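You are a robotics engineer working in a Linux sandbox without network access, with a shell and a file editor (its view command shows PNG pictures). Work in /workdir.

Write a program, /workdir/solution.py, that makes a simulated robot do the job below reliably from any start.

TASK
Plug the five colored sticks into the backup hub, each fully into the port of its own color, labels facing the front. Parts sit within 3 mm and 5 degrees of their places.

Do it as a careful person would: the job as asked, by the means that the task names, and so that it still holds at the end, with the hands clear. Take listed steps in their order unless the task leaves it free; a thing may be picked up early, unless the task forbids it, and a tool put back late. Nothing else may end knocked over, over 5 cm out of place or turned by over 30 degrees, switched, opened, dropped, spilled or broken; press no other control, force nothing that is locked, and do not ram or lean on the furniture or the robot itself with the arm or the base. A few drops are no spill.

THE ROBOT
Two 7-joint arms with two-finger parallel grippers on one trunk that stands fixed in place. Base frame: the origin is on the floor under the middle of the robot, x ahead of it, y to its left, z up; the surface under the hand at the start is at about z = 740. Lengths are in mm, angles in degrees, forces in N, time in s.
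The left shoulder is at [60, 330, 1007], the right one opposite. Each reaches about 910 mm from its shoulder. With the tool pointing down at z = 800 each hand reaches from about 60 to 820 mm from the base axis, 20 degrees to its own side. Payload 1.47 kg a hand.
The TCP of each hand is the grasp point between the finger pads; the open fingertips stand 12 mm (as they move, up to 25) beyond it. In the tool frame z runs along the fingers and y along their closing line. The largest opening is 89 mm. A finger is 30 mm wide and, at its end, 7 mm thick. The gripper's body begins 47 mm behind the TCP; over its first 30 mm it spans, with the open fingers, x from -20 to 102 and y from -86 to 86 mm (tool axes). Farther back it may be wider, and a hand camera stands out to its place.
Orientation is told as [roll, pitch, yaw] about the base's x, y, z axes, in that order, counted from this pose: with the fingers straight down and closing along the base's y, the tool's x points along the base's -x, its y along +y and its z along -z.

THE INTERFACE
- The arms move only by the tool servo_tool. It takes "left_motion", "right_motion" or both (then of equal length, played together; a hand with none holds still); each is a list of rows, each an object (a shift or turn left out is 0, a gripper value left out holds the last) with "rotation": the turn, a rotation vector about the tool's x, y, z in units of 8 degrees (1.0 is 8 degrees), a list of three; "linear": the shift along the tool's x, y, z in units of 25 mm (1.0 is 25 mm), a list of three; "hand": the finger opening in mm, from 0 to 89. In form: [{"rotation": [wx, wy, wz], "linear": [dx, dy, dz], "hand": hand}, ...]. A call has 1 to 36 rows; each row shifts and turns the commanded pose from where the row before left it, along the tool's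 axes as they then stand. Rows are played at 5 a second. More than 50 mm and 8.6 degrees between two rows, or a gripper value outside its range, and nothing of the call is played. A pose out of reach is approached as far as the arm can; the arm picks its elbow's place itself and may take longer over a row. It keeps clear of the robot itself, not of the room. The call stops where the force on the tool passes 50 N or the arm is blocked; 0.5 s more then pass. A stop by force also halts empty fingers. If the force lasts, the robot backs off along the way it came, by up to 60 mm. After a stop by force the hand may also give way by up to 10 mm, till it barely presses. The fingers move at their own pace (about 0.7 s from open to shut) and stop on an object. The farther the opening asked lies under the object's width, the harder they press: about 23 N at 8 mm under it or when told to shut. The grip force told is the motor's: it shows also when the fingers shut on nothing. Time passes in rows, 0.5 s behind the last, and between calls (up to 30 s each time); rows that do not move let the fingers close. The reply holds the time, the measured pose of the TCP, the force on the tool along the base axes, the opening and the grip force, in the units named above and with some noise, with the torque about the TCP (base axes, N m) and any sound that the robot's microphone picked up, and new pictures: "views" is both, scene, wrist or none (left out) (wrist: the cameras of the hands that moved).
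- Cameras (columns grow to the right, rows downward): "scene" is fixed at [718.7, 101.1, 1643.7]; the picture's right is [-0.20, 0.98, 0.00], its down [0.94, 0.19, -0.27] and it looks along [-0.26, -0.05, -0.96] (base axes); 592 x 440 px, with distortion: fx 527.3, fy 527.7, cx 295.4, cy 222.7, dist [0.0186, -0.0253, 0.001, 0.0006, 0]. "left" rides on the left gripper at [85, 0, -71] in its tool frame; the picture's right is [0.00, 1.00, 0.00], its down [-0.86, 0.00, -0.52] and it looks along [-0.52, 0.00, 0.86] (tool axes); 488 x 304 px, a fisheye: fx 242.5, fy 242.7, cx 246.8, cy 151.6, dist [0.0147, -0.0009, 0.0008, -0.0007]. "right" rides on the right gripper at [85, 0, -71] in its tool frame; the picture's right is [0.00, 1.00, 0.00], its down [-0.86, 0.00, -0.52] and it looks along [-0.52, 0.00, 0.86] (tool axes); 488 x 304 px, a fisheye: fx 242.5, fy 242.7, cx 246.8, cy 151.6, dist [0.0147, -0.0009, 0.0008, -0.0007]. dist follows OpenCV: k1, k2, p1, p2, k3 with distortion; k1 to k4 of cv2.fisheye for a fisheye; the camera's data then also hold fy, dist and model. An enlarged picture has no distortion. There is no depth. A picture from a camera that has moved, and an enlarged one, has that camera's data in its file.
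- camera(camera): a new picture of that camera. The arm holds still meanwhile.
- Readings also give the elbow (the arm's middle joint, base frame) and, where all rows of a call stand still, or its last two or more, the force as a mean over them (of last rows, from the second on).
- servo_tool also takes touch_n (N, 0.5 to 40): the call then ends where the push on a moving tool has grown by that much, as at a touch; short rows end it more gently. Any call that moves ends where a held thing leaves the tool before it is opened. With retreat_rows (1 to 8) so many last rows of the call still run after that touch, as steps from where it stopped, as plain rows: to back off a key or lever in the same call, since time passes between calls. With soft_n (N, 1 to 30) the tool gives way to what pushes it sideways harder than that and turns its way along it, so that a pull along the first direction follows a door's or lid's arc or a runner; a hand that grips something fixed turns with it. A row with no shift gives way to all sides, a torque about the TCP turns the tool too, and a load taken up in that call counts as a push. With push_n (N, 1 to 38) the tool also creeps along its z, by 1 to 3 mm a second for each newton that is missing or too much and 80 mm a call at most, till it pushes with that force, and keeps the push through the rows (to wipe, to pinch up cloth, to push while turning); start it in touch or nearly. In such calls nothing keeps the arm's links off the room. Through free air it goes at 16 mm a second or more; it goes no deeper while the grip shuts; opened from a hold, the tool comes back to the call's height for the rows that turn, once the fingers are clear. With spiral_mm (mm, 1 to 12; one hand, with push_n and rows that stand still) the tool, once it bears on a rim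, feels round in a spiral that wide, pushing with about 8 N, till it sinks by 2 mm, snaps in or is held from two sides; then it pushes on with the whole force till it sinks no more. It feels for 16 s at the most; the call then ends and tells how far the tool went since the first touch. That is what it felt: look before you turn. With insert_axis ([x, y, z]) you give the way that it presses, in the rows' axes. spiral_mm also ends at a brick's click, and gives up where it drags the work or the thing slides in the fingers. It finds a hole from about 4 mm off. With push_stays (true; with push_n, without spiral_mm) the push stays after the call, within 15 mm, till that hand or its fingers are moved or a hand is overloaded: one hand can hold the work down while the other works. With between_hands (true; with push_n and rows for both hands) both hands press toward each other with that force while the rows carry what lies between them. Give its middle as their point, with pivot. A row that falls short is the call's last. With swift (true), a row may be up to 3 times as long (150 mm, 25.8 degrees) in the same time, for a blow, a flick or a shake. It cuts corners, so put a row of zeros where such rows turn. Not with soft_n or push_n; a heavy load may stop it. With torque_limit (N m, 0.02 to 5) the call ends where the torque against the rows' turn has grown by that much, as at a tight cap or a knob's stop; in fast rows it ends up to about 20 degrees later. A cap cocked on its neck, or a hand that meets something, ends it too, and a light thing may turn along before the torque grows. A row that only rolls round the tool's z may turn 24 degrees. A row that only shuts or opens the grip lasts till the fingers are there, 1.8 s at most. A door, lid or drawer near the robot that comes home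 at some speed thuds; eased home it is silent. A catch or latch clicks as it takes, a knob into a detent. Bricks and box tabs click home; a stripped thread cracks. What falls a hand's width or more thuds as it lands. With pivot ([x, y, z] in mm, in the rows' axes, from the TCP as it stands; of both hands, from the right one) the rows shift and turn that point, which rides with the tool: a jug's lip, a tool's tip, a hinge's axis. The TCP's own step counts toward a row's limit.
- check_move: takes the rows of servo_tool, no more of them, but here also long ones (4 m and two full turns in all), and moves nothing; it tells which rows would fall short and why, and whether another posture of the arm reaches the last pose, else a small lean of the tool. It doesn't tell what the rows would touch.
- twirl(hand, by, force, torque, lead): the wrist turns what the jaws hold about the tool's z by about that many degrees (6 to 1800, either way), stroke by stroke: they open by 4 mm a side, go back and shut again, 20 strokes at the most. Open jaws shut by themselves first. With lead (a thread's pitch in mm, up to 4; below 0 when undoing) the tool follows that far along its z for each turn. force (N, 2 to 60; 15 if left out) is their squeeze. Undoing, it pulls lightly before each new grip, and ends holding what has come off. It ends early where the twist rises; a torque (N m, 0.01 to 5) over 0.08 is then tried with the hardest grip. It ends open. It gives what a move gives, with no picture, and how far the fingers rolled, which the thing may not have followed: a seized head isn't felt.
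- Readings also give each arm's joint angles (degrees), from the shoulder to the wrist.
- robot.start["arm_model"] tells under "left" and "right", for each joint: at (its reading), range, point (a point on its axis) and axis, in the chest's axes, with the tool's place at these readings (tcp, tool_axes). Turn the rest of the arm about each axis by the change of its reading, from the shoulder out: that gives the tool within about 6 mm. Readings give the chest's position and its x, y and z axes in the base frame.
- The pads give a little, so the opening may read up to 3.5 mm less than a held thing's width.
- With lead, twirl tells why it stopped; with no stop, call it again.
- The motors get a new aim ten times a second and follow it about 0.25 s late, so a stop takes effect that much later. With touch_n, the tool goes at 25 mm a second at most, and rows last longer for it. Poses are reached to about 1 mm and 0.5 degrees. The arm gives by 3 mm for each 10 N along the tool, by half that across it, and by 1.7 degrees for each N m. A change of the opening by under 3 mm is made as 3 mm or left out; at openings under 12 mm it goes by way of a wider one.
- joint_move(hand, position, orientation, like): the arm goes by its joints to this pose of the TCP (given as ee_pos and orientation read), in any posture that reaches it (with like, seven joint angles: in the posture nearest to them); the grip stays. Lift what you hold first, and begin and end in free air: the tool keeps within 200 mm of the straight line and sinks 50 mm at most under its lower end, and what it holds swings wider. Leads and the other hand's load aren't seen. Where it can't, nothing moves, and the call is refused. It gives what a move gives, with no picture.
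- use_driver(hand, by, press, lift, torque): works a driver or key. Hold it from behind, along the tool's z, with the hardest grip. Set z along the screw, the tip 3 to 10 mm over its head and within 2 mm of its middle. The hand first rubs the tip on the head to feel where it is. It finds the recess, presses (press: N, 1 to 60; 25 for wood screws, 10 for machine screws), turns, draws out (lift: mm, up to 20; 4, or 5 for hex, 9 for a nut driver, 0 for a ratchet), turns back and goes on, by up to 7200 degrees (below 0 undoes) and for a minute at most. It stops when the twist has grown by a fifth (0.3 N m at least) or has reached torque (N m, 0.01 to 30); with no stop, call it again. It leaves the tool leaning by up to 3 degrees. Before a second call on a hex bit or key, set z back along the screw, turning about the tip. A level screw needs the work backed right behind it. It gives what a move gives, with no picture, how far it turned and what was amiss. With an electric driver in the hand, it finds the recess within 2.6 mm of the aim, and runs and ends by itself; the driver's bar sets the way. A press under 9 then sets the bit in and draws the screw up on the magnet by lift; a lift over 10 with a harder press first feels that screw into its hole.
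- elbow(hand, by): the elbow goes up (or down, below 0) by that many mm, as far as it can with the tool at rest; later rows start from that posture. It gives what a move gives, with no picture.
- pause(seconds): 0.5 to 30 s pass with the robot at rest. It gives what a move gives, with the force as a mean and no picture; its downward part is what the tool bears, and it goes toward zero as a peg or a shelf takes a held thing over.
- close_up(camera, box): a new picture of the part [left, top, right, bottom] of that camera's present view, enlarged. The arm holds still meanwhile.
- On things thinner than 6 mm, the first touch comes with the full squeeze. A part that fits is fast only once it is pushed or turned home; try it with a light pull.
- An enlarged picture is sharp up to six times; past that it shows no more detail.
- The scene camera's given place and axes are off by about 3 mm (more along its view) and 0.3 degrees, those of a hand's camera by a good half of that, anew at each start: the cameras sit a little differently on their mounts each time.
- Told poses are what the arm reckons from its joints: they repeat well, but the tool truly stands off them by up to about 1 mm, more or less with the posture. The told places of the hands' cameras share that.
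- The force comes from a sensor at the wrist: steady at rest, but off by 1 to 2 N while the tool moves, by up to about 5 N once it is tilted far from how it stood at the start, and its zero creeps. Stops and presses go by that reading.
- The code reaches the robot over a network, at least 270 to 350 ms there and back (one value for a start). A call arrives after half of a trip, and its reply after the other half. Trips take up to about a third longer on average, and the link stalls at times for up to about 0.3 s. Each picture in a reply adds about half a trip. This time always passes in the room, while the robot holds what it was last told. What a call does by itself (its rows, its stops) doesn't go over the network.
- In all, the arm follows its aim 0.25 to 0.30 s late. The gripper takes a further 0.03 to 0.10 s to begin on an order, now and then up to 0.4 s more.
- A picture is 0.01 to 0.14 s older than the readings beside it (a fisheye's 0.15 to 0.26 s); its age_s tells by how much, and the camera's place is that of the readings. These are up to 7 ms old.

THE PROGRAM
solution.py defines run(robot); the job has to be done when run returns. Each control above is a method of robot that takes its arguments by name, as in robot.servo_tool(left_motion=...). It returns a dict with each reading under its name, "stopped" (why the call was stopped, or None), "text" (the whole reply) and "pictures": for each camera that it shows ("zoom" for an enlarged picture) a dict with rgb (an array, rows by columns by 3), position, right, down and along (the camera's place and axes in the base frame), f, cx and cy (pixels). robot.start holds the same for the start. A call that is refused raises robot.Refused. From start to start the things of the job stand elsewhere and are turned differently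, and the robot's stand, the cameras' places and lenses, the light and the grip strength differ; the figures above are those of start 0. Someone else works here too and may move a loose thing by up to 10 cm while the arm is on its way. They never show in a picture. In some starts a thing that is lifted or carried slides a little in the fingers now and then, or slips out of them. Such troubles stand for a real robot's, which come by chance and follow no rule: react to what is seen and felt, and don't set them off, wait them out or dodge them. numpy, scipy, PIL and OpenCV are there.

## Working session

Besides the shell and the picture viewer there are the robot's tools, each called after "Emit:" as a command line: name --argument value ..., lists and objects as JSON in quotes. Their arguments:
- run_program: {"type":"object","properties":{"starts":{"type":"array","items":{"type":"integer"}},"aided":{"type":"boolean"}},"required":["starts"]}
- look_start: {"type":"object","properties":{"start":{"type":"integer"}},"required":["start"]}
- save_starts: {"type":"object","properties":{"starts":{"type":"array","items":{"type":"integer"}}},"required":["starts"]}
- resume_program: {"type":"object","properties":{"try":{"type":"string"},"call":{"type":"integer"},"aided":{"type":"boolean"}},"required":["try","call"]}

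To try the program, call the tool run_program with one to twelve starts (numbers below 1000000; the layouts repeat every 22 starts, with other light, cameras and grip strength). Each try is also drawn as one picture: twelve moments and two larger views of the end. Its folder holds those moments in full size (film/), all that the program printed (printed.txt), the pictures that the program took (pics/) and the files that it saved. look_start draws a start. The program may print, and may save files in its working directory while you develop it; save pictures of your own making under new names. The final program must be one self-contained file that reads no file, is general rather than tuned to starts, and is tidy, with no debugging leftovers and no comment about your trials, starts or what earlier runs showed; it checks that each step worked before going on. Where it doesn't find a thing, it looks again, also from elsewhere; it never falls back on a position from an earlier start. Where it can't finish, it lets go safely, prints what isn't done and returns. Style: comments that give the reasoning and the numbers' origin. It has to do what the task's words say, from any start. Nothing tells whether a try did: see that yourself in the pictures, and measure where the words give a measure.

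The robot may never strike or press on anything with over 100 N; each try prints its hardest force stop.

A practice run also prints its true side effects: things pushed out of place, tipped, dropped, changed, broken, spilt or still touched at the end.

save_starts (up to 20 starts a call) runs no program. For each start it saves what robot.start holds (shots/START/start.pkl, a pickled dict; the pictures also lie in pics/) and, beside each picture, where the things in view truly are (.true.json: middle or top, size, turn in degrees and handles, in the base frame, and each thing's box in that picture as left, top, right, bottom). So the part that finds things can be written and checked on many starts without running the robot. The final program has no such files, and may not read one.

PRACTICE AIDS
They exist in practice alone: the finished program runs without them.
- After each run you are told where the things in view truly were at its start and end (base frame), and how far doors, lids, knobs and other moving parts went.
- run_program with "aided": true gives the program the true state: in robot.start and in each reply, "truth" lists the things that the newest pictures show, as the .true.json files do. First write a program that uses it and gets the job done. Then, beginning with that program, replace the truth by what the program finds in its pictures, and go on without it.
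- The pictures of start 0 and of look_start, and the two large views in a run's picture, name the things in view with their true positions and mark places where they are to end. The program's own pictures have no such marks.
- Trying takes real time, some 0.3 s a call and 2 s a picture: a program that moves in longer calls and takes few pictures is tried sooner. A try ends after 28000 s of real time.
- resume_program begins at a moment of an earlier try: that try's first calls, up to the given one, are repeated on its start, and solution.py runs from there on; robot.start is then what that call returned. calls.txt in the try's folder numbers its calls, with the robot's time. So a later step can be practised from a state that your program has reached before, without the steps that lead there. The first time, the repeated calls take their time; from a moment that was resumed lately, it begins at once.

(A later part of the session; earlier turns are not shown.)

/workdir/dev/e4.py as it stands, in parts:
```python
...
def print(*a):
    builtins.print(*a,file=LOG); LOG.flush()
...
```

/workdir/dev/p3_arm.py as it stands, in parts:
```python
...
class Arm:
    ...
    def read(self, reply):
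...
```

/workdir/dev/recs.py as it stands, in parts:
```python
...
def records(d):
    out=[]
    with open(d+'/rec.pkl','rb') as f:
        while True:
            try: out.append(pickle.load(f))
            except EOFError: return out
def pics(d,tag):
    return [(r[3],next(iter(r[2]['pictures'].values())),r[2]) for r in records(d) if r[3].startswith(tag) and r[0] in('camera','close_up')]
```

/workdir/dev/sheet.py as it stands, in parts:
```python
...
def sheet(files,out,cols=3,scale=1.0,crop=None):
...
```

```bash
cd /workdir; cat dev/p3_arm.py; cat dev/rec.py; cat dev/e5.py; cat dev/recs.py dev/m.py dev/sheet.py
```

```text
# ---------------------------------------------------------------------------------------
# One arm with its gripper and camera
# ---------------------------------------------------------------------------------------
DOWN = np.diag([-1.0, 1.0, -1.0])       # the tool's axes at orientation [0, 0, 0]
STILL = {"linear": [0.0, 0.0, 0.0], "rotation": [0.0, 0.0, 0.0]}
ROW_MM, ROW_DEGREES, ROWS_PER_CALL = 25.0, 8.0, 36
WIDE = 89.0

# From the arm's model: the wrist's axis lies 247 mm behind the TCP and 76 mm aside, and
# upper arm and forearm together span 649 mm. The rest is kept as a margin.
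WRIST_BEHIND, WRIST_ASIDE, EASY_SPAN, FULL_SPAN = 247.0, 76.0, 612.0, 638.0


def tool_axes(yaw, lean=0.0):
    """Fingers down, the camera toward the heading `yaw`, the fingers leaning that way too."""
    return turn(Z * (yaw + 180.0)) @ turn(Y * lean) @ DOWN


def gripper_boxes(tcp, opening):
    """The gripper as boxes: pads, their backing bars, links, housing, wrist and camera."""
    # The links swing the fingers forward as they shut: the tips stand 12 to 25 mm out.
    tip = 25.0 - 13.0 * (opening / WIDE) ** 2.5
    inner = opening / 2
    boxes = [box_in(tcp, [0, 0, -72], [26, 54, 27]), box_in(tcp, [-5, 0, -165], [52, 56, 85]),
             box_in(tcp, [88, 0, -82], [20, 20, 24])]
    for side in (-1, 1):
        boxes += [box_in(tcp, [0, side * (inner + 3.5), tip - 20], [15, 3.5, 20]),
                  box_in(tcp, [0, side * (inner + 10.5), tip - 24], [8.5, 3.5, 17]),
                  box_in(tcp, [0, side * (inner + 13), tip - 47], [15, 12, 8]),
                  box_in(tcp, [0, side * (inner + 27), tip - 66], [15, 25, 13])]
    return boxes


class Arm:
    def __init__(self, robot, side):
        self.robot, self.side = robot, side
        self.sign = 1.0 if side == "left" else -1.0
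        self.shoulder = np.array([60.0, 330.0 * self.sign, 1007.0])
        self.read(robot.start)
        self.aim = self.tcp
        self.lens = robot.start["pictures"][side]
        self.camera_in_tool = self.tcp.inverse() * View(self.lens).pose
        self.mount = np.zeros(6)

    def read(self, reply):
        told = {key[len(self.side) + 1:]: value for key, value in reply.items()
                if key.startswith(self.side + "_")}
        axes = Rotation.from_euler("xyz", told["orientation"], degrees=True).as_matrix() @ DOWN
        self.tcp = Pose(np.array(told["ee_pos"], float), axes)
        self.force = np.array(told["ft_force"], float)
        self.opening = told["opening"]
        self.joints = told["joint angles"]
        self.stopped = reply["stopped"]
        self.snapped = "snap" in reply["text"]

    def span(self, tcp):
        """How far shoulder and wrist would be apart with the tool there."""
        z = tcp.R[:, 2]
        reach = tcp.p - WRIST_BEHIND * z - self.shoulder
        return np.hypot(reach @ z, norm(reach - (reach @ z) * z) - WRIST_ASIDE)

    def boxes(self):
        return gripper_boxes(self.tcp, self.opening)

    # ---- moving

    @staticmethod
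    def rows(start, goals, step=40.0):
        """Rows along straight lines through the goals, `step` mm or 8 degrees at most each."""
        rows = []
        for goal in goals:
            rotation = turn_between(start.R, goal.R)
            count = int(max(1, np.ceil(norm(goal.p - start.p) / step),
                            np.ceil(norm(rotation) / ROW_DEGREES)))
            for k in range(count):
                axes = start.R @ turn(rotation * k / count)
                rows.append({"linear": ((goal.p - start.p) @ axes / count / ROW_MM).tolist(),
                             "rotation": (rotation / count / ROW_DEGREES).tolist()})
            start = goal
        return rows

    def play(self, rows, **options):
        """Play rows; True if they ran through."""
        for first in range(0, len(rows), ROWS_PER_CALL):
            motion = {self.side + "_motion": rows[first:first + ROWS_PER_CALL]}
            self.read(self.robot.servo_tool(**motion, **options))
            if self.stopped:
                self.aim = self.tcp
                return False
        return True

    def move(self, *goals, step=40.0, opening=None, **options):
        """Go through the goals; True if the last one was reached."""
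        rows = self.rows(self.aim, goals, step)
        if opening is not None:
            rows[0]["hand"] = float(opening)
        if not self.play(rows, **options):
            return False
        self.aim = goals[-1]
        if norm(self.tcp.p - self.aim.p) > 4 or norm(turn_between(self.tcp.R, self.aim.R)) > 3:
            self.aim = self.tcp
            return False
        return True

    def set_opening(self, opening):
        self.play([dict(STILL, hand=float(opening))])

    def park_pose(self):
        return Pose(np.array([400.0, self.shoulder[1], 1000.0]), tool_axes(0.0))

    def swing(self, goal, like=None):
        """Go by the joints, which also gets round a joint's limit; False if refused."""
        angles = Rotation.from_matrix(goal.R @ DOWN).as_euler("xyz", degrees=True)
        options = {} if like is None else {"like": like}
        try:
            self.read(self.robot.joint_move(hand=self.side, position=goal.p.tolist(),
                                            orientation=angles.tolist(), **options))
        except self.robot.Refused:
            return False
        self.aim = self.tcp
        return norm(self.tcp.p - goal.p) < 5

    # ---- looking

    def view(self):
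        reply = self.robot.camera(camera=self.side)
        return View(reply["pictures"][self.side], self.mount)

    def expected_view(self, tcp):
        """The camera as it would stand with the tool there, for planning."""
        view = View(self.lens)
        view.pose = tcp * self.camera_in_tool * Pose(self.mount[:3], turn(self.mount[3:]))
        view.eye = view.pose.p
        return view

    def close_up(self, point, radius):
        """An enlarged picture of what lies within `radius` of the point."""
        view = self.expected_view(self.tcp)
        size = np.array(view.rgb.shape[1::-1])
        # Past six times a picture gains nothing.
        half = np.clip(view.picture["f"] * radius / norm(point - view.eye), size[0] / 12, 120)
        middle = np.clip(view.project(point), half, size - half)
        box = [int(round(v)) for v in (*(middle - half), *(middle + half))]
        reply = self.robot.close_up(camera=self.side, box=box)
        return View(reply["pictures"]["zoom"], self.mount)


import pickle as _pk, builtins as _bi
_LOG = open('log.txt', 'w')
def dbg(*a):
    _bi.print(*a, file=_LOG); _LOG.flush()
np.set_printoptions(precision=2, suppress=True, linewidth=200)
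class Rec:
    def __init__(s, r):
        s._r = r; s.start = r.start; s.Refused = r.Refused; s.f = open('rec.pkl', 'wb'); s.n = 0
        s.truth = {t['name']: t for t in r.start.get('truth', [])}; s.tag = ''; s.t = 0
        _pk.dump(('start', {}, r.start, ''), s.f)
    def __getattr__(s, name):
        fn = getattr(s._r, name)
        def call(**k):
            try: rep = fn(**k)
            except s._r.Refused as e:
                _pk.dump((name, k, 'REFUSED ' + str(e), s.tag), s.f); dbg('REFUSED', name, str(e)[:200]); raise
            s.n += 1; s.t = rep.get('t', s.t)
            s.truth.update({t['name']: t for t in rep.get('truth', [])})
            _pk.dump((name, k, rep, s.tag), s.f); s.f.flush()
            return rep
        return call
NAMES=dict(red='first quarter stick',yellow='second quarter stick',green='third quarter stick',blue='fourth quarter stick',purple='tax key stick')
def run(robot):
    try: run2(robot)
    except Exception:
        import traceback; dbg(traceback.format_exc()); print('EXC')
def run2(robot):
    robot=Rec(robot)
    arms=[Arm(robot,s) for s in ('left','right')]
    for a in arms: a.swing(a.park_pose(),[0,-26,0,136,0,70,0])
    robot.tag='scene'
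    v=View(robot.camera(camera='scene')['pictures']['scene'])
    hub,_=find_print(v,HUB_PRINT,level_pose(600,0,HUB_Z,0),(200,250),10)
    for a,cols in zip(arms,(('green','red','purple'),('yellow','blue'))):
        sight=[]
        for yaw in (-90,0,90):
            a.move(Pose(hub.at([8,0,75]),tool_axes(yaw))); robot.tag='cal %s'%a.side
            a.play([STILL]); v=a.view()
            h2,sc=find_print(v,HUB_PRINT,hub,(20,20),5)
            m=hub_marks(v,h2,3.5,a.boxes()); sight.append((v.pose,m)); dbg(a.side,yaw,h2.p,sc,len(m))
        a.mount,hub,e=fit_mount(sight,hub); dbg('mount',a.mount,'hub',hub.p,heading(hub.R[:,0]),e,robot.truth['backup hub']['centre'])
        a.move(Pose(hub.at([8,0,100]),tool_axes(0,12)),opening=24)
        for c in cols:
            t=robot.truth[NAMES[c]]; p=np.array(t['centre'])+[0,0,6]
            for side in (-1,1):
                R=tool_axes(0,12); a.move(Pose(p+[5,side*85,165]-R@a.camera_in_tool.p,R)); robot.tag='rack %s %s'%(a.side,c)
                a.close_up(p,50)
            i=list(NAMES).index(c); ry=(t['yaw']+90)%180-90; turnby=wrap(-90-t['yaw'])
            lean=next(l for l in range(10,45,2) if a.span(Pose(p+Z*50,tool_axes(ry,l)))<625)
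            g=Pose(p+Z*16,tool_axes(ry,lean)); a.move(g.shifted(Z*55)); a.move(g,step=15); a.set_opening(0)
            robot.tag='grip %s %s'%(a.side,c); a.close_up(p,30)
            a.move(g.shifted(Z*25),step=10)
            q=Pose(hub.at(PORTS[i])+Z*(50.5+22),tool_axes(ry+turnby,lean))
            a.move(g.shifted([-30,0,75]),Pose(q.p+Z*30,q.R),q)
            robot.tag='held %s %s'%(a.side,c); a.close_up(a.tcp.p-Z*16,30); robot.tag='port %s %s'%(a.side,c); v=a.view()
            if a.opening<8: dbg('LOST',c); a.move(q.shifted(Z*30)); a.move(Pose(q.p+Z*30,tool_axes(0,12)),opening=24); continue
            m=hub_marks(v,hub,3.5,a.boxes()); h2=fit_hub(v,hub,m); dbg(c,len(m),'hub',h2.p,heading(h2.R[:,0]),np.abs(mark_errors(v.pose,h2,m)).max())
            q=Pose(h2.at(PORTS[i])+Z*(50.5+3),q.R); a.move(q,step=10); dbg('  err',a.tcp.p-q.p)
            a.move(q.shifted(-Z*14),step=1.5,touch_n=5); dbg('  touch',a.tcp.p-q.p,a.force,a.stopped,robot.t)
            a.play([STILL]*(5 if i%2 else 10),push_n=26,insert_axis=(-Z@a.tcp.R).tolist()); dbg('  push',a.tcp.p-q.p,a.force,a.stopped,a.snapped,robot.t,robot.truth[NAMES[c]]['centre'])
            a.aim=a.tcp
            a.set_opening(24); a.move(a.aim.shifted(Z*55),step=20); a.move(Pose(a.aim.p,tool_axes(0,12)))
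        for side in (-1,1):
            R=tool_axes(0,12); p=hub.at(PORTS[2])+Z*23; a.move(Pose(p+[60,side*60,165]-R@a.camera_in_tool.p,R)); robot.tag='done %s'%a.side; a.view()
        a.move(a.park_pose())
    robot.tag='scene_end'; robot.camera(camera='scene')
import pickle
def records(d):
    out=[]
    with open(d+'/rec.pkl','rb') as f:
        while True:
            try: out.append(pickle.load(f))
            except EOFError: return out
def pics(d,tag):
    return [(r[3],next(iter(r[2]['pictures'].values())),r[2]) for r in records(d) if r[3].startswith(tag) and r[0] in('camera','close_up')]
"""Plug five colored sticks from a rack into the matching ports of the backup hub.

Lengths are in mm, angles in degrees, forces in N. Places are in the robot's base frame.
"""
from collections import namedtuple
from itertools import permutations, product

import cv2
import numpy as np
from scipy.optimize import least_squares
from scipy.spatial.transform import Rotation

# ---------------------------------------------------------------------------------------
# The things' own measures
# ---------------------------------------------------------------------------------------
TABLE_Z = 740.0

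# Hub frame: origin in the middle of its top, x toward the front, y along the row of ports.
# The front is the side from which the tags and the maker's name read; the tags lie there.
HUB_SIZE = np.array([100.0, 240.0, 36.0])
HUB_Z = TABLE_Z + HUB_SIZE[2]
PORTS = np.array([[-6.0, 44.0 * i, 0.0] for i in range(-2, 3)])
TAGS = PORTS + [34.0, 0.0, 0.0]
PORT_SIZE = (6.3, 14.0)     # along the middle of the thin bright frame
TAG_SIZE = (18.0, 32.0)

# Rack frame: origin in the middle of its top, y along the row of seven slots.
RACK_SIZE = np.array([70.0, 300.0, 24.0])
RACK_Z = TABLE_Z + RACK_SIZE[2]
SLOTS = np.array([[0.0, 42.0 * i, 0.0] for i in range(-3, 4)])

# Stick frame: origin in the middle of the body, y out of the label, z away from the plug.
BODY = np.array([10.0, 6.0, 22.5])      # half sizes
ROUNDING = 2.2                          # radius of the body's edges
PLUG = np.array([6.0, 2.25, 6.0])       # half sizes
TIP = np.array([0.0, 0.0, -BODY[2] - 2 * PLUG[2]])
HOME_DEPTH = 11.5                       # how deep the plug sits in a port or a slot

# Hue of each stick's plastic; the tags are printed in about the same hues.
HUES = {"red": 0.0, "yellow": 50.0, "green": 140.0, "blue": 218.0, "purple": 270.0}

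X, Y, Z = np.eye(3)
SIGNS = np.array(list(product((-1.0, 1.0), repeat=3)))


# ---------------------------------------------------------------------------------------
# Geometry
# ---------------------------------------------------------------------------------------
class Pose(namedtuple("Pose", "p R")):
    """A place p and axes R (as columns)."""

    def at(self, points):
        """Points of this frame, told in the outer one."""
        return np.asarray(points, float) @ self.R.T + self.p

    def local(self, points):
        """Points of the outer frame, told in this one."""
        return (np.asarray(points, float) - self.p) @ self.R

    def inverse(self):
        return Pose(-self.p @ self.R, self.R.T)

    def shifted(self, by):
        return Pose(self.p + by, self.R)

    def __mul__(self, other):
        return Pose(self.at(other.p), self.R @ other.R)


Box = namedtuple("Box", "pose half")


def turn(vector):
    """The rotation matrix of a rotation vector."""
    return Rotation.from_rotvec(vector, degrees=True).as_matrix()


def turn_between(a, b):
    """The rotation vector, in the axes a, that leads to the axes b."""
    return Rotation.from_matrix(a.T @ b).as_rotvec(degrees=True)


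def norm(v):
    return np.linalg.norm(v, axis=-1)


def unit(v):
    return v / np.maximum(norm(v), 1e-9)[..., None]


def wrap(angle):
    return (angle + 180.0) % 360.0 - 180.0


def angle_between(a, b):
    return np.degrees(np.arccos(np.clip(np.sum(unit(a) * unit(b), axis=-1), -1.0, 1.0)))


def heading(v):
    return np.degrees(np.arctan2(v[1], v[0]))


def level_pose(x, y, z, yaw):
    return Pose(np.array([x, y, z], float), turn(Z * yaw))


def box_in(pose, middle, half):
    return Box(Pose(pose.at(middle), pose.R), np.asarray(half, float))


def block_under(top, size):
    """The box of the hub or the rack, given the frame on its top."""
    return box_in(top, [0.0, 0.0, -size[2] / 2], size / 2)


def stick_boxes(stick):
    return [Box(stick, BODY), box_in(stick, TIP + Z * PLUG[2], PLUG)]


def box_distance(box, points):
    """Distance of points from a box, below 0 inside."""
    d = np.abs(box.pose.local(points)) - box.half
    return norm(np.maximum(d, 0.0)) + np.minimum(d.max(axis=-1), 0.0)
< truncated lines 348-403 >

    def colors(self, points):
        """The colors seen at points (an array of shape (3), (n, 3) or (n, m, 3))."""
        uv = np.clip(self.project(points), -9, 9999).astype(np.float32)
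        grid = uv if uv.ndim == 3 else uv.reshape(1, -1, 2)
        rgb = cv2.remap(self.rgb, grid, None, cv2.INTER_LINEAR, borderMode=cv2.BORDER_REPLICATE)
        return rgb.reshape(np.shape(points))


def plane_grid(frame, half, step):
    """Points on a frame's x-y plane; rows run along x, columns along y."""
    xs, ys = (step * np.arange(-round(h / step), round(h / step) + 1) for h in half)
    x, y = np.meshgrid(xs, ys, indexing="ij")
    return frame.at(np.stack([x, y, np.zeros_like(x)], axis=-1))


def edge_field(rgb, blur):
    """Each pixel's edge as (cos 2a, sin 2a) of its normal, weighted 0 to 1 by contrast.

    The doubled angle makes light-on-dark and dark-on-light alike: glare turns a black
    port white. The square root evens out sun and shade.
    """
    image = cv2.GaussianBlur(np.sqrt(rgb + 8.0), (0, 0), blur)
    gx, gy = np.gradient(image, axis=(0, 1))
    field = np.stack([(gx * gx - gy * gy).sum(axis=-1), 2 * (gx * gy).sum(axis=-1)], axis=-1)
    power = np.maximum(norm(field), 1e-9)
    contrast = np.sqrt(power) * blur
    return (field / power[..., None] * (contrast / (contrast + 0.15))[..., None]).astype(np.float32)


def peak(score):
    """Row and column of a score map's top, refined by parabolas."""
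    index = np.array(np.unravel_index(np.argmax(score), score.shape))
    result = index.astype(float)
    for axis, step in enumerate(np.eye(2, dtype=int)):
        if 0 < index[axis] < score.shape[axis] - 1:
            a, b, c = (score[tuple(index + k * step)] for k in (-1, 0, 1))
            result[axis] += 0.5 * (a - c) / min(a - 2 * b + c, -1e-9)
    return result


def outline(middle, size, step):
    """Points along a rectangle's sides, and whether each one's normal runs along x."""
    points, along_x = [], []
    for axis, sign in product((0, 1), (-1, 1)):
        count = max(2, round(size[1 - axis] / step))
        side = np.zeros((count, 3))
        side[:, axis] = sign * size[axis] / 2
        side[:, 1 - axis] = ((np.arange(count) + 0.5) / count - 0.5) * size[1 - axis]
        points.append(side + middle)
        along_x += [axis == 0] * count
    return np.vstack(points), np.array(along_x)


# ---------------------------------------------------------------------------------------
# Finding the hub and the rack
# ---------------------------------------------------------------------------------------
HUB_PRINT = ([((0, 0, 0), HUB_SIZE)] + [(t, TAG_SIZE) for t in TAGS]
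             + [(p, PORT_SIZE) for p in PORTS])
RACK_PRINT = [((0, 0, 0), RACK_SIZE)]


def match_print(view, rectangles, near, reach, yaws, step):
    """Look for a level pattern of rectangles within `reach` of the frame `near`.

    Returns the best frame and the share of the pattern that meets an edge there.
    """
    parts = [outline(middle, size, step / 2) for middle, size in rectangles]
    points = np.vstack([p for p, _ in parts])
    normals = np.where(np.concatenate([a for _, a in parts]), 0.0, 90.0)
    radius = int(norm(points).max() / step) + 2
    grid = plane_grid(near, np.asarray(reach) + radius * step, step)
    field = edge_field(view.colors(grid), 1.0) * view.shows(grid, 3)[..., None]
    best = (None, -1.0)
    for yaw in yaws:
        template = np.zeros((2 * radius + 1, 2 * radius + 1, 2), np.float32)
        cells = np.rint(points @ turn(Z * yaw).T / step).astype(int) + radius
        doubled = np.radians(2 * (normals + yaw))
        np.add.at(template, (cells[:, 0], cells[:, 1]),
                  np.column_stack([np.cos(doubled), np.sin(doubled)]) / len(points))
        score = cv2.matchTemplate(field, template, cv2.TM_CCORR)
        if score.max() > best[1]:
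            x, y = (peak(score) - (np.array(score.shape) - 1) / 2) * step
            best = (near * level_pose(x, y, 0.0, yaw), float(score.max()))
    return best


def find_print(view, rectangles, near, reach, swing):
    """A coarse search up to `swing` degrees either way, then a fine one."""
    yaws = np.arange(-swing, swing + 0.1, 2.5)
    frame, _ = match_print(view, rectangles, near, reach, yaws, 2.0)
    return match_print(view, rectangles, frame, (5, 5), np.arange(-2, 2.1, 0.4), 1.0)


def locate_rectangle(view, frame, size, reach):
    """The middle of a printed rectangle near the frame's origin; None unless all sides show."""
    step = 0.25
    span = np.array(size) / 2 + reach + 1
    grid = plane_grid(frame, span, step)
    pixel = norm(frame.p - view.eye) / view.picture["f"]
    blur = max(0.45, 0.6 * pixel) / step
    field = edge_field(view.colors(grid), blur)[..., 0] * view.shows(grid, 2)
    a, b = (int(round(s / 2 / step)) for s in size)
    across = cv2.blur(field, (2 * b + 1, 1))
    along = cv2.blur(-field, (1, 2 * a + 1))
    n = int(reach / step)
    r, c = np.array(field.shape) // 2
    sides = np.array([m[r + dr - n:r + dr + n + 1, c + dc - n:c + dc + n + 1] for m, dr, dc in
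                      ((across, -a, 0), (across, a, 0), (along, 0, -b), (along, 0, b))])
    # The blur merges the two flanks of a port's frame into one peak on its middle line.
    sides = np.array([cv2.GaussianBlur(s, (0, 0), 0.6 / step) for s in sides])
    top = peak(sides.sum(axis=0))
    row, column = np.rint(top).astype(int)
    if sides[:, row, column].min() < 0.18 or np.abs(top - n).max() > n - 1:
        return None
    return frame.at([*((top - n) * step), 0.0])


def hub_marks(view, hub, reach, blockers=()):
    """Ports and tags seen whole, as (place on the hub, direction in the camera's axes)."""
    marks = []
    for middle, size in HUB_PRINT[1:]:
        rim = hub.at(outline(middle, np.add(size, 3.0), 4.0)[0])
        if not view.shows(rim).all() or hidden(view.eye, rim + Z, blockers).any():
            continue
        found = locate_rectangle(view, Pose(hub.at(middle), hub.R), size, reach)
        if found is not None:
            marks.append((middle, unit(view.pose.local(found))))
    return marks


def mark_errors(camera, hub, marks):
    """How far, on the hub's top, each mark is seen from where it should be."""
    places, directions = (np.array(column) for column in zip(*marks))
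    rays = directions @ camera.R.T
    seen = camera.p + rays * ((HUB_Z - camera.p[2]) / rays[:, 2])[:, None]
    return (seen - hub.at(places))[:, :2]


def moved_level(frame, change):
    return frame * level_pose(change[0], change[1], 0.0, change[2])


def fit_hub(view, hub, marks):
    """The hub's pose that explains the marks; the weak pull keeps a short row from swinging."""
    def errors(change):
        found = mark_errors(view.pose, moved_level(hub, change), marks).ravel()
        return np.append(found, 0.1 * change[2])
    return moved_level(hub, least_squares(errors, np.zeros(3), loss="soft_l1", f_scale=0.3).x)


def fit_mount(sightings, hub):
    """A hand camera's mounting error and the hub's pose, from (told camera, marks) pairs.

    The print's known size gives the camera's height; seen from three sides, it gives the rest.
    Returns also the typical error that remains.
    """
    spread = np.array([2.0, 2.0, 4.0, 0.2, 0.2, 0.2])   # about what the mounts are said to be off

    def errors(x):
        mount = Pose(x[:3], turn(x[3:6]))
        found = [mark_errors(camera * mount, moved_level(hub, x[6:]), marks).ravel() / 0.25
                 for camera, marks in sightings]
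        return np.concatenate(found + [x[:6] / spread])
    fit = least_squares(errors, np.zeros(9), loss="soft_l1", f_scale=1.5)
    return fit.x[:6], moved_level(hub, fit.x[6:]), 0.25 * np.median(np.abs(fit.fun[:-6]))


# ---------------------------------------------------------------------------------------
# One arm with its gripper and camera
# ---------------------------------------------------------------------------------------
DOWN = np.diag([-1.0, 1.0, -1.0])       # the tool's axes at orientation [0, 0, 0]
STILL = {"linear": [0.0, 0.0, 0.0], "rotation": [0.0, 0.0, 0.0]}
ROW_MM, ROW_DEGREES, ROWS_PER_CALL = 25.0, 8.0, 36
WIDE = 89.0

# From the arm's model: the wrist's axis lies 247 mm behind the TCP and 76 mm aside, and
# upper arm and forearm together span 649 mm. The rest is kept as a margin.
WRIST_BEHIND, WRIST_ASIDE, EASY_SPAN, FULL_SPAN = 247.0, 76.0, 612.0, 638.0


def tool_axes(yaw, lean=0.0):
    """Fingers down, the camera toward the heading `yaw`, the fingers leaning that way too."""
    return turn(Z * (yaw + 180.0)) @ turn(Y * lean) @ DOWN


def gripper_boxes(tcp, opening):
    """The gripper as boxes: pads, their backing bars, links, housing, wrist and camera."""
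    # The links swing the fingers forward as they shut: the tips stand 12 to 25 mm out.
    tip = 25.0 - 13.0 * (opening / WIDE) ** 2.5
    inner = opening / 2
    boxes = [box_in(tcp, [0, 0, -72], [26, 54, 27]), box_in(tcp, [-5, 0, -165], [52, 56, 85]),
             box_in(tcp, [88, 0, -82], [20, 20, 24])]
    for side in (-1, 1):
        boxes += [box_in(tcp, [0, side * (inner + 3.5), tip - 20], [15, 3.5, 20]),
                  box_in(tcp, [0, side * (inner + 10.5), tip - 24], [8.5, 3.5, 17]),
                  box_in(tcp, [0, side * (inner + 13), tip - 47], [15, 12, 8]),
                  box_in(tcp, [0, side * (inner + 27), tip - 66], [15, 25, 13])]
    return boxes


class Arm:
    def __init__(self, robot, side):
        self.robot, self.side = robot, side
        self.sign = 1.0 if side == "left" else -1.0
        self.shoulder = np.array([60.0, 330.0 * self.sign, 1007.0])
        self.read(robot.start)
        self.aim = self.tcp
        self.lens = robot.start["pictures"][side]
        self.camera_in_tool = self.tcp.inverse() * View(self.lens).pose
        self.mount = np.zeros(6)

    def read(self, reply):
        told = {key[len(self.side) + 1:]: value for key, value in reply.items()
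                if key.startswith(self.side + "_")}
        axes = Rotation.from_euler("xyz", told["orientation"], degrees=True).as_matrix() @ DOWN
        self.tcp = Pose(np.array(told["ee_pos"], float), axes)
        self.force = np.array(told["ft_force"], float)
        self.opening = told["opening"]
        self.joints = told["joint angles"]
        self.stopped = reply["stopped"]
        self.snapped = "snap" in reply["text"]

    def span(self, tcp):
        """How far shoulder and wrist would be apart with the tool there."""
        z = tcp.R[:, 2]
        reach = tcp.p - WRIST_BEHIND * z - self.shoulder
        return np.hypot(reach @ z, norm(reach - (reach @ z) * z) - WRIST_ASIDE)

    def boxes(self):
        return gripper_boxes(self.tcp, self.opening)

    # ---- moving

    @staticmethod
    def rows(start, goals, step=40.0):
        """Rows along straight lines through the goals, `step` mm or 8 degrees at most each."""
        rows = []
        for goal in goals:
            rotation = turn_between(start.R, goal.R)
            count = int(max(1, np.ceil(norm(goal.p - start.p) / step),
                            np.ceil(norm(rotation) / ROW_DEGREES)))
            for k in range(count):
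                axes = start.R @ turn(rotation * k / count)
                rows.append({"linear": ((goal.p - start.p) @ axes / count / ROW_MM).tolist(),
                             "rotation": (rotation / count / ROW_DEGREES).tolist()})
            start = goal
        return rows

    def play(self, rows, **options):
        """Play rows; True if they ran through."""
        for first in range(0, len(rows), ROWS_PER_CALL):
            motion = {self.side + "_motion": rows[first:first + ROWS_PER_CALL]}
            self.read(self.robot.servo_tool(**motion, **options))
            if self.stopped:
                self.aim = self.tcp
                return False
        return True

    def move(self, *goals, step=40.0, opening=None, **options):
        """Go through the goals; True if the last one was reached."""
        rows = self.rows(self.aim, goals, step)
        if opening is not None:
            rows[0]["hand"] = float(opening)
        if not self.play(rows, **options):
            return False
        self.aim = goals[-1]
        if norm(self.tcp.p - self.aim.p) > 4 or norm(turn_between(self.tcp.R, self.aim.R)) > 3:
            self.aim = self.tcp
            return False
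        return True

    def set_opening(self, opening):
        self.play([dict(STILL, hand=float(opening))])

    def park_pose(self):
        return Pose(np.array([400.0, self.shoulder[1], 1000.0]), tool_axes(0.0))

    def swing(self, goal, like=None):
        """Go by the joints, which also gets round a joint's limit; False if refused."""
        angles = Rotation.from_matrix(goal.R @ DOWN).as_euler("xyz", degrees=True)
        options = {} if like is None else {"like": like}
        try:
            self.read(self.robot.joint_move(hand=self.side, position=goal.p.tolist(),
                                            orientation=angles.tolist(), **options))
        except self.robot.Refused:
            return False
        self.aim = self.tcp
        return norm(self.tcp.p - goal.p) < 5

    # ---- looking

    def view(self):
        reply = self.robot.camera(camera=self.side)
        return View(reply["pictures"][self.side], self.mount)

    def expected_view(self, tcp):
        """The camera as it would stand with the tool there, for planning."""
        view = View(self.lens)
        view.pose = tcp * self.camera_in_tool * Pose(self.mount[:3], turn(self.mount[3:]))
        view.eye = view.pose.p
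        return view

    def close_up(self, point, radius):
        """An enlarged picture of what lies within `radius` of the point."""
        view = self.expected_view(self.tcp)
        size = np.array(view.rgb.shape[1::-1])
        # Past six times a picture gains nothing.
        half = np.clip(view.picture["f"] * radius / norm(point - view.eye), size[0] / 12, 120)
        middle = np.clip(view.project(point), half, size - half)
        box = [int(round(v)) for v in (*(middle - half), *(middle + half))]
        reply = self.robot.close_up(camera=self.side, box=box)
        return View(reply["pictures"]["zoom"], self.mount)
import sys,numpy as np
from PIL import Image,ImageDraw
def sheet(files,out,cols=3,scale=1.0,crop=None):
    ims=[Image.open(f).convert('RGB') if isinstance(f,str) else Image.fromarray(f) for f in files]
    if crop: ims=[i.crop(crop) for i in ims]
    ims=[i.resize((int(i.width*scale),int(i.height*scale)),Image.BICUBIC) for i in ims]
    w=max(i.width for i in ims);h=max(i.height for i in ims)
    S=Image.new('RGB',(w*min(cols,len(ims)),h*((len(ims)+cols-1)//cols)))
    for k,i in enumerate(ims):
        if isinstance(files[k],str): ImageDraw.Draw(i).text((3,3),files[k].split('/')[-1],fill=(255,255,0))
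        S.paste(i,((k%cols)*w,(k//cols)*h))
    S.save(out)
if __name__=='__main__':
    sheet(sys.argv[4:],sys.argv[1],int(sys.argv[2]),float(sys.argv[3]))
```

```bash
cd /workdir; cat dev/p1_geo.py dev/p3_arm.py dev/rec.py dev/e5.py > solution.py; python -c "import ast;ast.parse(open('solution.py').read())"; nproc; free -g
```

```text
2
               total        used        free      shared  buff/cache   available
Mem:               3           0           3           0           0           3
Swap:              0           0           0
```

Emit:
run_program --starts '[0,8,29,5]' --aided true

```text
start 0: the program ran to its end; ended at 220 s after 124 calls; force stops 0; side effects: none; picture: runs/010_start0/film.png
truly, at the start (base frame, mm): first quarter stick middle [730.0, 92.0, 781.0], turned 0.0 degrees; second quarter stick middle [730.0, -76.0, 781.0], turned 180.0 degrees; third quarter stick middle [730.0, 176.0, 781.0], turned 180.0 degrees; fourth quarter stick middle [730.0, 8.0, 781.0], turned 0.0 degrees; tax key stick middle [730.0, 50.0, 781.0], turned 180.0 degrees; backup hub middle [590.0, 50.0, 758.0], turned 90.0 degrees; old white stick middle [730.0, -34.0, 781.0], turned 0.0 degrees; stick rack middle [730.0, 50.0, 752.0], turned 90.0 degrees; old black stick middle [730.0, 134.0, 781.0], turned 0.0 degrees
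truly, at the end (base frame, mm): first quarter stick middle [584.0, -38.0, 794.0], turned -90.0 degrees; second quarter stick middle [584.0, 6.0, 794.0], turned -90.0 degrees; third quarter stick middle [584.0, 50.0, 794.0], turned -90.0 degrees; fourth quarter stick middle [584.0, 118.0, 786.0], turned 82.0 degrees; tax key stick middle [636.0, 235.0, 750.0], turned -19.0 degrees; backup hub middle [590.0, 50.0, 758.0], turned 90.0 degrees; old black stick middle [730.0, 134.0, 781.0], turned 0.0 degrees

start 8: the program ran to its end; ended at 198 s after 120 calls; force stops 0; side effects: none; picture: runs/010_start8/film.png
truly, at the start (base frame, mm): first quarter stick middle [680.0, -8.0, 781.0], turned 0.0 degrees; second quarter stick middle [680.0, -176.0, 781.0], turned 180.0 degrees; third quarter stick middle [680.0, 76.0, 781.0], turned 180.0 degrees; fourth quarter stick middle [680.0, -92.0, 781.0], turned 0.0 degrees; tax key stick middle [680.0, -50.0, 781.0], turned 180.0 degrees; backup hub middle [540.0, -50.0, 758.0], turned 90.0 degrees; old white stick middle [680.0, -134.0, 781.0], turned 0.0 degrees; old black stick middle [680.0, 34.0, 781.0], turned 0.0 degrees; stick rack middle [680.0, -50.0, 752.0], turned 90.0 degrees
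truly, at the end (base frame, mm): first quarter stick middle [534.0, -139.0, 794.0], turned -90.0 degrees; second quarter stick middle [534.0, -94.0, 794.0], turned -90.0 degrees; third quarter stick middle [685.0, 76.0, 774.0], turned 1.0 degrees; fourth quarter stick middle [534.0, -6.0, 794.0], turned -90.0 degrees; tax key stick middle [508.0, 43.0, 782.0], turned -104.0 degrees; backup hub middle [540.0, -50.0, 758.0], turned 90.0 degrees; old white stick middle [680.0, -134.0, 781.0], turned 0.0 degrees

start 29: the program ran to its end; ended at 79 s after 43 calls; force stops 0; side effects: hub stick q1 is still touched; picture: runs/010_start29/film.png
truly, at the start (base frame, mm): first quarter stick middle [741.0, -63.0, 781.0], turned 0.0 degrees; second quarter stick middle [741.0, -231.0, 781.0], turned 180.0 degrees; third quarter stick middle [741.0, 21.0, 781.0], turned 180.0 degrees; fourth quarter stick middle [741.0, -147.0, 781.0], turned 0.0 degrees; tax key stick middle [741.0, -105.0, 781.0], turned 180.0 degrees; backup hub middle [590.0, -100.0, 758.0], turned 90.0 degrees; old white stick middle [741.0, -189.0, 781.0], turned 0.0 degrees; stick rack middle [741.0, -105.0, 752.0], turned 90.0 degrees; old black stick middle [741.0, -21.0, 781.0], turned 0.0 degrees
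truly, at the end (base frame, mm): first quarter stick middle [585.0, -188.0, 827.0], turned -90.0 degrees; second quarter stick middle [741.0, -232.0, 781.0], turned -180.0 degrees; third quarter stick middle [584.0, -100.0, 793.0], turned -90.0 degrees; fourth quarter stick middle [741.0, -148.0, 781.0], turned 0.0 degrees; tax key stick middle [741.0, -106.0, 781.0], turned -180.0 degrees; backup hub middle [590.0, -100.0, 758.0], turned 90.0 degrees; old white stick middle [741.0, -190.0, 781.0], turned 0.0 degrees; stick rack middle [741.0, -106.0, 752.0], turned 90.0 degrees; old black stick middle [741.0, -22.0, 781.0], turned 0.0 degrees
EXC

start 5: the program ran to its end; ended at 226 s after 125 calls; force stops 0; side effects: none; picture: runs/010_start5/film.png
truly, at the start (base frame, mm): first quarter stick middle [730.0, 142.0, 781.0], turned 0.0 degrees; second quarter stick middle [730.0, -26.0, 781.0], turned 180.0 degrees; third quarter stick middle [730.0, 226.0, 781.0], turned 180.0 degrees; fourth quarter stick middle [730.0, 58.0, 781.0], turned 0.0 degrees; tax key stick middle [730.0, 100.0, 781.0], turned 180.0 degrees; backup hub middle [590.0, 100.0, 758.0], turned 90.0 degrees; old white stick middle [730.0, 16.0, 781.0], turned 0.0 degrees; old black stick middle [730.0, 184.0, 781.0], turned 0.0 degrees
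truly, at the end (base frame, mm): first quarter stick middle [584.0, 12.0, 793.0], turned -90.0 degrees; second quarter stick middle [586.0, 63.0, 805.0], turned -90.0 degrees; third quarter stick middle [583.0, 99.0, 794.0], turned -90.0 degrees; fourth quarter stick middle [612.0, 75.0, 786.0], turned -5.0 degrees; tax key stick middle [584.0, 188.0, 793.0], turned -90.0 degrees; backup hub middle [590.0, 100.0, 758.0], turned 90.0 degrees; old black stick middle [730.0, 184.0, 781.0], turned 0.0 degrees
```

```bash
cd /workdir; for s in 0 8 29 5; do echo == $s; cat runs/010_start$s/log.txt | cut -c1-220; done
```

```text
== 0
left -90 [593.29  49.97 776.  ] 0.5113444924354553 9
left 0 [591.48  52.97 776.  ] 0.5915799140930176 10
left 90 [588.46  50.88 776.  ] 0.5278371572494507 8
mount [ 2.32  0.19  0.18  0.03  0.04 -0.01] hub [590.8  50.4 776. ] -0.21963024103173484 0.10837815592659439 [590.0, 50.0, 758.0]
green 6 hub [590.75  50.2  776.  ] -0.2811777710025513 0.6461975506260842
  err [ 0.25 -0.23  0.9 ]
  touch [-0.55 -0.13 -5.9 ] [ 0.  -0.9 -0.4] stopped in row 8 (left hand): the force on the tool changed by as much as was asked; the commanded pose now lies on the row's line, as far along as the tool got 49.7
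  push [ -0.15  -0.63 -14.4 ] [-14.    4.5  26. ] None True 52.5 [584.0, 50.0, 793.0]
red 2 hub [590.44  50.22 776.  ] 0.23192306153521566 0.23057898536251287
  err [-0.2 -0.4 -0.7]
  touch [-0.3 -0.6 -4.9] [0.  0.1 0.4] stopped in row 5 (left hand): the force on the tool changed by as much as was asked; the commanded pose now lies on the row's line, as far along as the tool got 81.5
  push [  0.2  -0.5 -15.4] [-12.6  10.   25.9] None True 84.4 [585.0, -39.0, 794.0]
purple 2 hub [591.94  50.05 776.  ] 0.47442229488470555 0.18755438217533538
  err [0.38 0.21 1.8 ]
  touch [ 0.18  0.41 -2.2 ] [ 0.1 -0.4 -0.2] stopped in row 6 (left hand): the force on the tool changed by as much as was asked; the commanded pose now lies on the row's line, as far along as the tool got 112.5
  push [ 0.88  0.01 -2.4 ] [-11.7   3.6  26. ] None False 115.3 [586.0, 137.0, 804.0]
right -90 [590.98  48.63 776.  ] 0.5349176526069641 4
right 0 [590.13  49.06 776.  ] 0.5569193363189697 5
right 90 [589.64  47.57 776.  ] 0.4950113594532013 5
mount [ 0.59 -0.88  5.21 -0.06  0.03  0.01] hub [590.18  48.34 776.  ] -0.10366673700738398 0.046476743865525805 [590.0, 50.0, 758.0]
yellow 5 hub [590.53  48.33 776.  ] 0.054047162632366696 0.6011824730200388
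  err [-1.38  0.58  0.1 ]
  touch [-0.88  0.98 -6.2 ] [ 0.5 -0.1 -0.1] stopped in row 8 (right hand): the force on the tool changed by as much as was asked; the commanded pose now lies on the row's line, as far along as the tool got 171.4
  push [ -0.48   1.28 -14.3 ] [-7.3 -6.6 21.6] None True 173.2 [584.0, 6.0, 793.0]
blue 2 hub [590.36  47.92 776.  ] -0.058327208410445995 0.07298635727803315
  err [-0.41  0.17  0.4 ]
  touch [-0.31  0.17 -4.3 ] [ 0.1 -1.   0.4] stopped in row 7 (right hand): the force on the tool changed by as much as was asked; the commanded pose now lies on the row's line, as far along as the tool got 201.2
  push [-0.21  1.67 -4.8 ] [-5.4 -3.8 23.9] None False 203.0 [584.0, 93.0, 804.0]
== 8
left -90 [540.79 -48.61 776.  ] 0.49710947275161743 8
left 0 [539.44 -51.61 776.  ] 0.6177244782447815 10
left 90 [541.64 -52.39 776.  ] 0.5572031736373901 8
mount [-0.16 -2.24 -1.02 -0.11 -0.12 -0.05] hub [541.17 -50.74 776.  ] 0.09068016599428742 0.15813345587230287 [540.0, -50.0, 758.0]
LOST green
red 4 hub [541.05 -50.69 776.  ] 0.0644996635954702 2.312069762116778
  err [-0.15  0.29 -0.1 ]
  touch [-0.65  0.09 -0.4 ] [-0.4  0.3  0. ] stopped in row 3 (left hand): the force on the tool changed by as much as was asked; the commanded pose now lies on the row's line, as far along as the tool got 68.2
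  push [ -0.15  -0.21 -10.8 ] [-12.   11.6  26.3] None True 71.0 [535.0, -139.0, 794.0]
purple 3 hub [541.26 -50.59 776.  ] 0.15733761576564065 0.4457943896002803
  err [0.59 0.31 1.6 ]
  touch [ 0.89  0.11 -1.9 ] [-0.2  0.1  0.3] stopped in row 6 (left hand): the force on the tool changed by as much as was asked; the commanded pose now lies on the row's line, as far along as the tool got 96.9
  push [ 2.59 -1.09 -1.9 ] [-7.2  4.8 24.9] None False 99.7 [538.0, 36.0, 804.0]
right -90 [542.12 -51.25 776.  ] 0.536750316619873 7
right 0 [540.05 -49.2  776.  ] 0.6256405115127563 8
right 90 [537.38 -52.12 776.  ] 0.5131173729896545 6
mount [2.2  0.11 3.05 0.17 0.05 0.  ] hub [539.81 -51.55 776.  ] -0.018380268976861062 0.10556050390977134 [540.0, -50.0, 758.0]
yellow 6 hub [539.94 -51.57 776.  ] -0.04610885238296949 0.30393201783135737
  err [ 0.29 -0.14 -0.1 ]
  touch [ 0.09  1.16 -6.  ] [ 0.7  0.5 -0.2] stopped in row 7 (right hand): the force on the tool changed by as much as was asked; the commanded pose now lies on the row's line, as far along as the tool got 153.5
  push [  0.29   1.46 -14.3 ] [-8.9 -4.  23.9] None True 155.4 [534.0, -94.0, 793.0]
blue 5 hub [539.68 -51.32 776.  ] 0.20072321005255156 0.30214059912566427
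  err [-0.33  0.44 -0.7 ]
  touch [ 0.07  0.44 -7.9 ] [ 1.7  0.7 -2.1] stopped in row 9 (right hand): the force on the tool changed by as much as was asked; the commanded pose now lies on the row's line, as far along as the tool got 181.1
  push [  0.57   0.94 -14.7 ] [-8.3 -7.5 22.8] None True 182.9 [534.0, -6.0, 793.0]
== 29
left -90 [590.61 -98.35 776.  ] 0.5464053153991699 9
left 0 [589.81 -99.61 776.  ] 0.6469703912734985 9
left 90 [ 590.49 -100.79  776.  ] 0.5491461157798767 8
mount [ 0.21 -1.33  3.46 -0.08 -0.06 -0.04] hub [590.62 -99.77 776.  ] 0.0008327512119901916 0.12249398514973109 [590.0, -100.0, 758.0]
green 3 hub [590.31 -99.41 776.  ] -0.25806133326330516 0.13739498513227666
  err [-0.21  0.78 -0.7 ]
  touch [-0.01 -0.12 -7.  ] [ 0.3 -0.3 -0.1] stopped in row 8 (left hand): the force on the tool changed by as much as was asked; the commanded pose now lies on the row's line, as far along as the tool got 51.5
  push [ -0.31  -0.62 -15.1 ] [-9.4  5.  26.5] None True 54.5 [584.0, -100.0, 793.0]
Traceback (most recent call last):
  File "solution.py", line 518, in run
    try: run2(robot)
         ~~~~^^^^^^^
  File "solution.py", line 551, in run2
    m=hub_marks(v,hub,3.5,a.boxes()); h2=fit_hub(v,hub,m); dbg(c,len(m),'hub',h2.p,heading(h2.R[:,0]),np.abs(mark_errors(v.pose,h2,m)).max())
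                                         ~~~~~~~^^^^^^^^^
  File "solution.py", line 328, in fit_hub
    return moved_level(hub, least_squares(errors, np.zeros(3), loss="soft_l1", f_scale=0.3).x)
                            ~~~~~~~~~~~~~^^^^^^^^^^^^^^^^^^^^^^^^^^^^^^^^^^^^^^^^^^^^^^^^^^
  File "solution.py", line 326, in errors
    found = mark_errors(view.pose, moved_level(hub, change), marks).ravel()
            ~~~~~~~~~~~^^^^^^^^^^^^^^^^^^^^^^^^^^^^^^^^^^^^^^^^^^^^
  File "solution.py", line 313, in mark_errors
    places, directions = (np.array(column) for column in zip(*marks))
    ^^^^^^^^^^^^^^^^^^
ValueError: not enough values to unpack (expected 2, got 0)

== 5
left -90 [589.19  99.17 776.  ] 0.29169026017189026 6
left 0 [589.57 100.47 776.  ] 0.43140584230422974 7
left 90 [587.4   99.89 776.  ] 0.31445571780204773 8
mount [ 0.8  -0.01 -5.27 -0.12  0.11  0.05] hub [589.39  99.31 776.  ] -0.09248211744618516 0.12660124009601503 [590.0, 100.0, 758.0]
green 6 hub [589.01  99.05 776.  ] -0.04087873438752989 1.3458897026021646
  err [-0.21 -1.06  0.3 ]
  touch [ 1.09 -0.46 -5.8 ] [ 1.  -0.3 -0.4] stopped in row 7 (left hand): the force on the tool changed by as much as was asked; the commanded pose now lies on the row's line, as far along as the tool got 48.2
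  push [  1.29  -0.36 -15.1 ] [-9.   5.2 26.3] None True 51.1 [584.0, 100.0, 793.0]
red 2 hub [590.85  99.84 776.  ] -1.1465432453532496 0.4935951427660257
  err [-0.09  0.22  0.3 ]
  touch [ 1.01 -0.18 -8.2 ] [ 3.3 -1.2 -2.3] stopped in row 10 (left hand): the force on the tool changed by as much as was asked; the commanded pose now lies on the row's line, as far along as the tool got 79.2
  push [  1.21  -0.58 -15.1 ] [-8.1  5.9 25.3] None True 82.1 [584.0, 12.0, 793.0]
purple 1 hub [589.27  99.35 776.  ] -0.09248211744618516 7.156586434575729e-11
  err [-0.71  0.64 -0.7 ]
  touch [ 0.29 -0.16 -9.2 ] [ 3.9 -1.6 -2.6] stopped in row 9 (left hand): the force on the tool changed by as much as was asked; the commanded pose now lies on the row's line, as far along as the tool got 110.3
  push [  1.09  -0.46 -16.  ] [-8.3  1.1 26.3] None True 113.2 [584.0, 188.0, 793.0]
right -90 [590.42 102.94 776.  ] 0.5116845369338989 5
right 0 [590.33 100.43 776.  ] 0.5332601070404053 7
right 90 [592.34  99.84 776.  ] 0.4795711934566498 5
mount [-0.99 -1.97  3.36 -0.16  0.06  0.05] hub [591.25 101.29 776.  ] -0.01718921243546432 0.1197953158347218 [590.0, 100.0, 758.0]
yellow 4 hub [591.2  101.37 776.  ] 0.17448399849160753 0.3970351861357244
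  err [-1.23  0.55  0.  ]
  touch [-0.63  1.25 -3.9 ] [-0.1  0.   0.4] stopped in row 7 (right hand): the force on the tool changed by as much as was asked; the commanded pose now lies on the row's line, as far along as the tool got 170.6
  push [ 1.17  2.65 -3.8 ] [-6.7 -6.4 25.9] None False 172.4 [586.0, 63.0, 804.0]
blue 2 hub [591.3  100.95 776.  ] -0.015778999801431094 0.008230613848191126
  err [ 53.28 -42.55  46.6 ]
  touch [ 12.28 -36.45  14.4 ] [ 2.5 -0.2  0.5] stopped in row 9 (right hand): the force on the tool changed by as much as was asked; the commanded pose now lies on the row's line, as far along as the tool got 208.7
  push [ 14.58 -35.55  11.9 ] [ 3.4 -2.  23.6] None False 210.6 [600.0, 108.0, 820.0]
```

```bash
cd /workdir/dev; cat > t1.py <<'E'
from m import *; from recs import *; from sheet import sheet
np.set_printoptions(precision=1,suppress=True,linewidth=200)
R=records('../runs/010_start5')
for r in R:
    if r[3] in('port right blue','grip right blue','held right blue') and r[0] not in('camera','close_up'):
        print(r[3],r[0],r[2]['t'],r[2]['right_ee_pos'],r[2]['right_orientation'],r[2]['right_joint angles'],r[2]['right_ft_force'],(r[2]['stopped'] or '')[:150])
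ims=[]
for s in (0,8,29,5):
    P=pics('../runs/010_start%d'%s,'rack')
    ims+= [p[1]['rgb'] for p in P[:4]]
print([i.shape for i in ims][:2])
sheet(ims,'/tmp/a.png',4,0.6)
E
python t1.py
```

```text
grip right blue servo_tool 193.0 [729.5, 58.6, 827.6] [0.1, 21.9, 179.9] [24.9, 61.6, 16.3, 52.9, -33.1, 51.3, 48.1] [0.2, -0.2, -0.6] 
grip right blue servo_tool 195.9 [640.7, 101.7, 877.1] [0.1, 22.1, 134.7] [42.9, 72.3, 5.9, 20.6, -27.7, 87.6, 91.3] [0.1, -0.3, -0.6] 
port right blue servo_tool 198.1 [638.6, 102.4, 876.1] [0.0, 22.1, 133.7] [43.0, 70.5, 5.0, 23.9, -26.9, 86.4, 92.8] [0.0, -0.4, -0.4] 
port right blue servo_tool 206.1 [601.3, 108.2, 846.4] [-1.2, 21.6, 114.7] [51.0, 71.7, -21.1, 27.0, -0.9, 88.4, 108.2] [2.2, -0.5, 1.1] 
port right blue servo_tool 208.7 [597.6, 108.5, 843.9] [-2.0, 21.4, 110.6] [50.7, 73.0, -21.2, 24.6, -0.3, 90.1, 112.1] [2.5, -0.2, 0.5] stopped in row 9 (right hand): the force on the tool changed by as much as was asked; the commanded pose now lies on the row's line, as far along as t
port right blue servo_tool 210.6 [599.9, 109.4, 841.4] [-2.8, 21.3, 110.5] [51.8, 70.5, -21.4, 30.1, -0.5, 86.6, 112.3] [3.4, -2.0, 23.6] 
port right blue servo_tool 212.8 [600.7, 108.9, 842.1] [-2.9, 21.4, 110.4] [52.0, 70.0, -21.5, 31.0, -0.7, 86.1, 112.4] [2.8, 0.2, 0.5] 
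port right blue servo_tool 214.3 [595.2, 107.9, 857.5] [-1.7, 21.2, 110.8] [50.5, 72.6, -21.6, 23.0, 0.3, 92.1, 111.5] [-0.3, -0.5, -0.1] 
port right blue servo_tool 216.9 [595.3, 108.0, 857.1] [0.2, 12.2, 179.8] [45.4, 43.7, -5.6, 75.0, -5.4, 52.6, 44.8] [-0.2, 0.1, -0.4] 
port right blue servo_tool 219.0 [578.4, 43.2, 877.0] [0.2, 12.2, 179.8] [43.0, 30.9, -6.3, 92.9, -6.0, 47.0, 41.9] [0.0, -0.2, -0.3] 
[(488, 488, 3), (488, 488, 3)]
```

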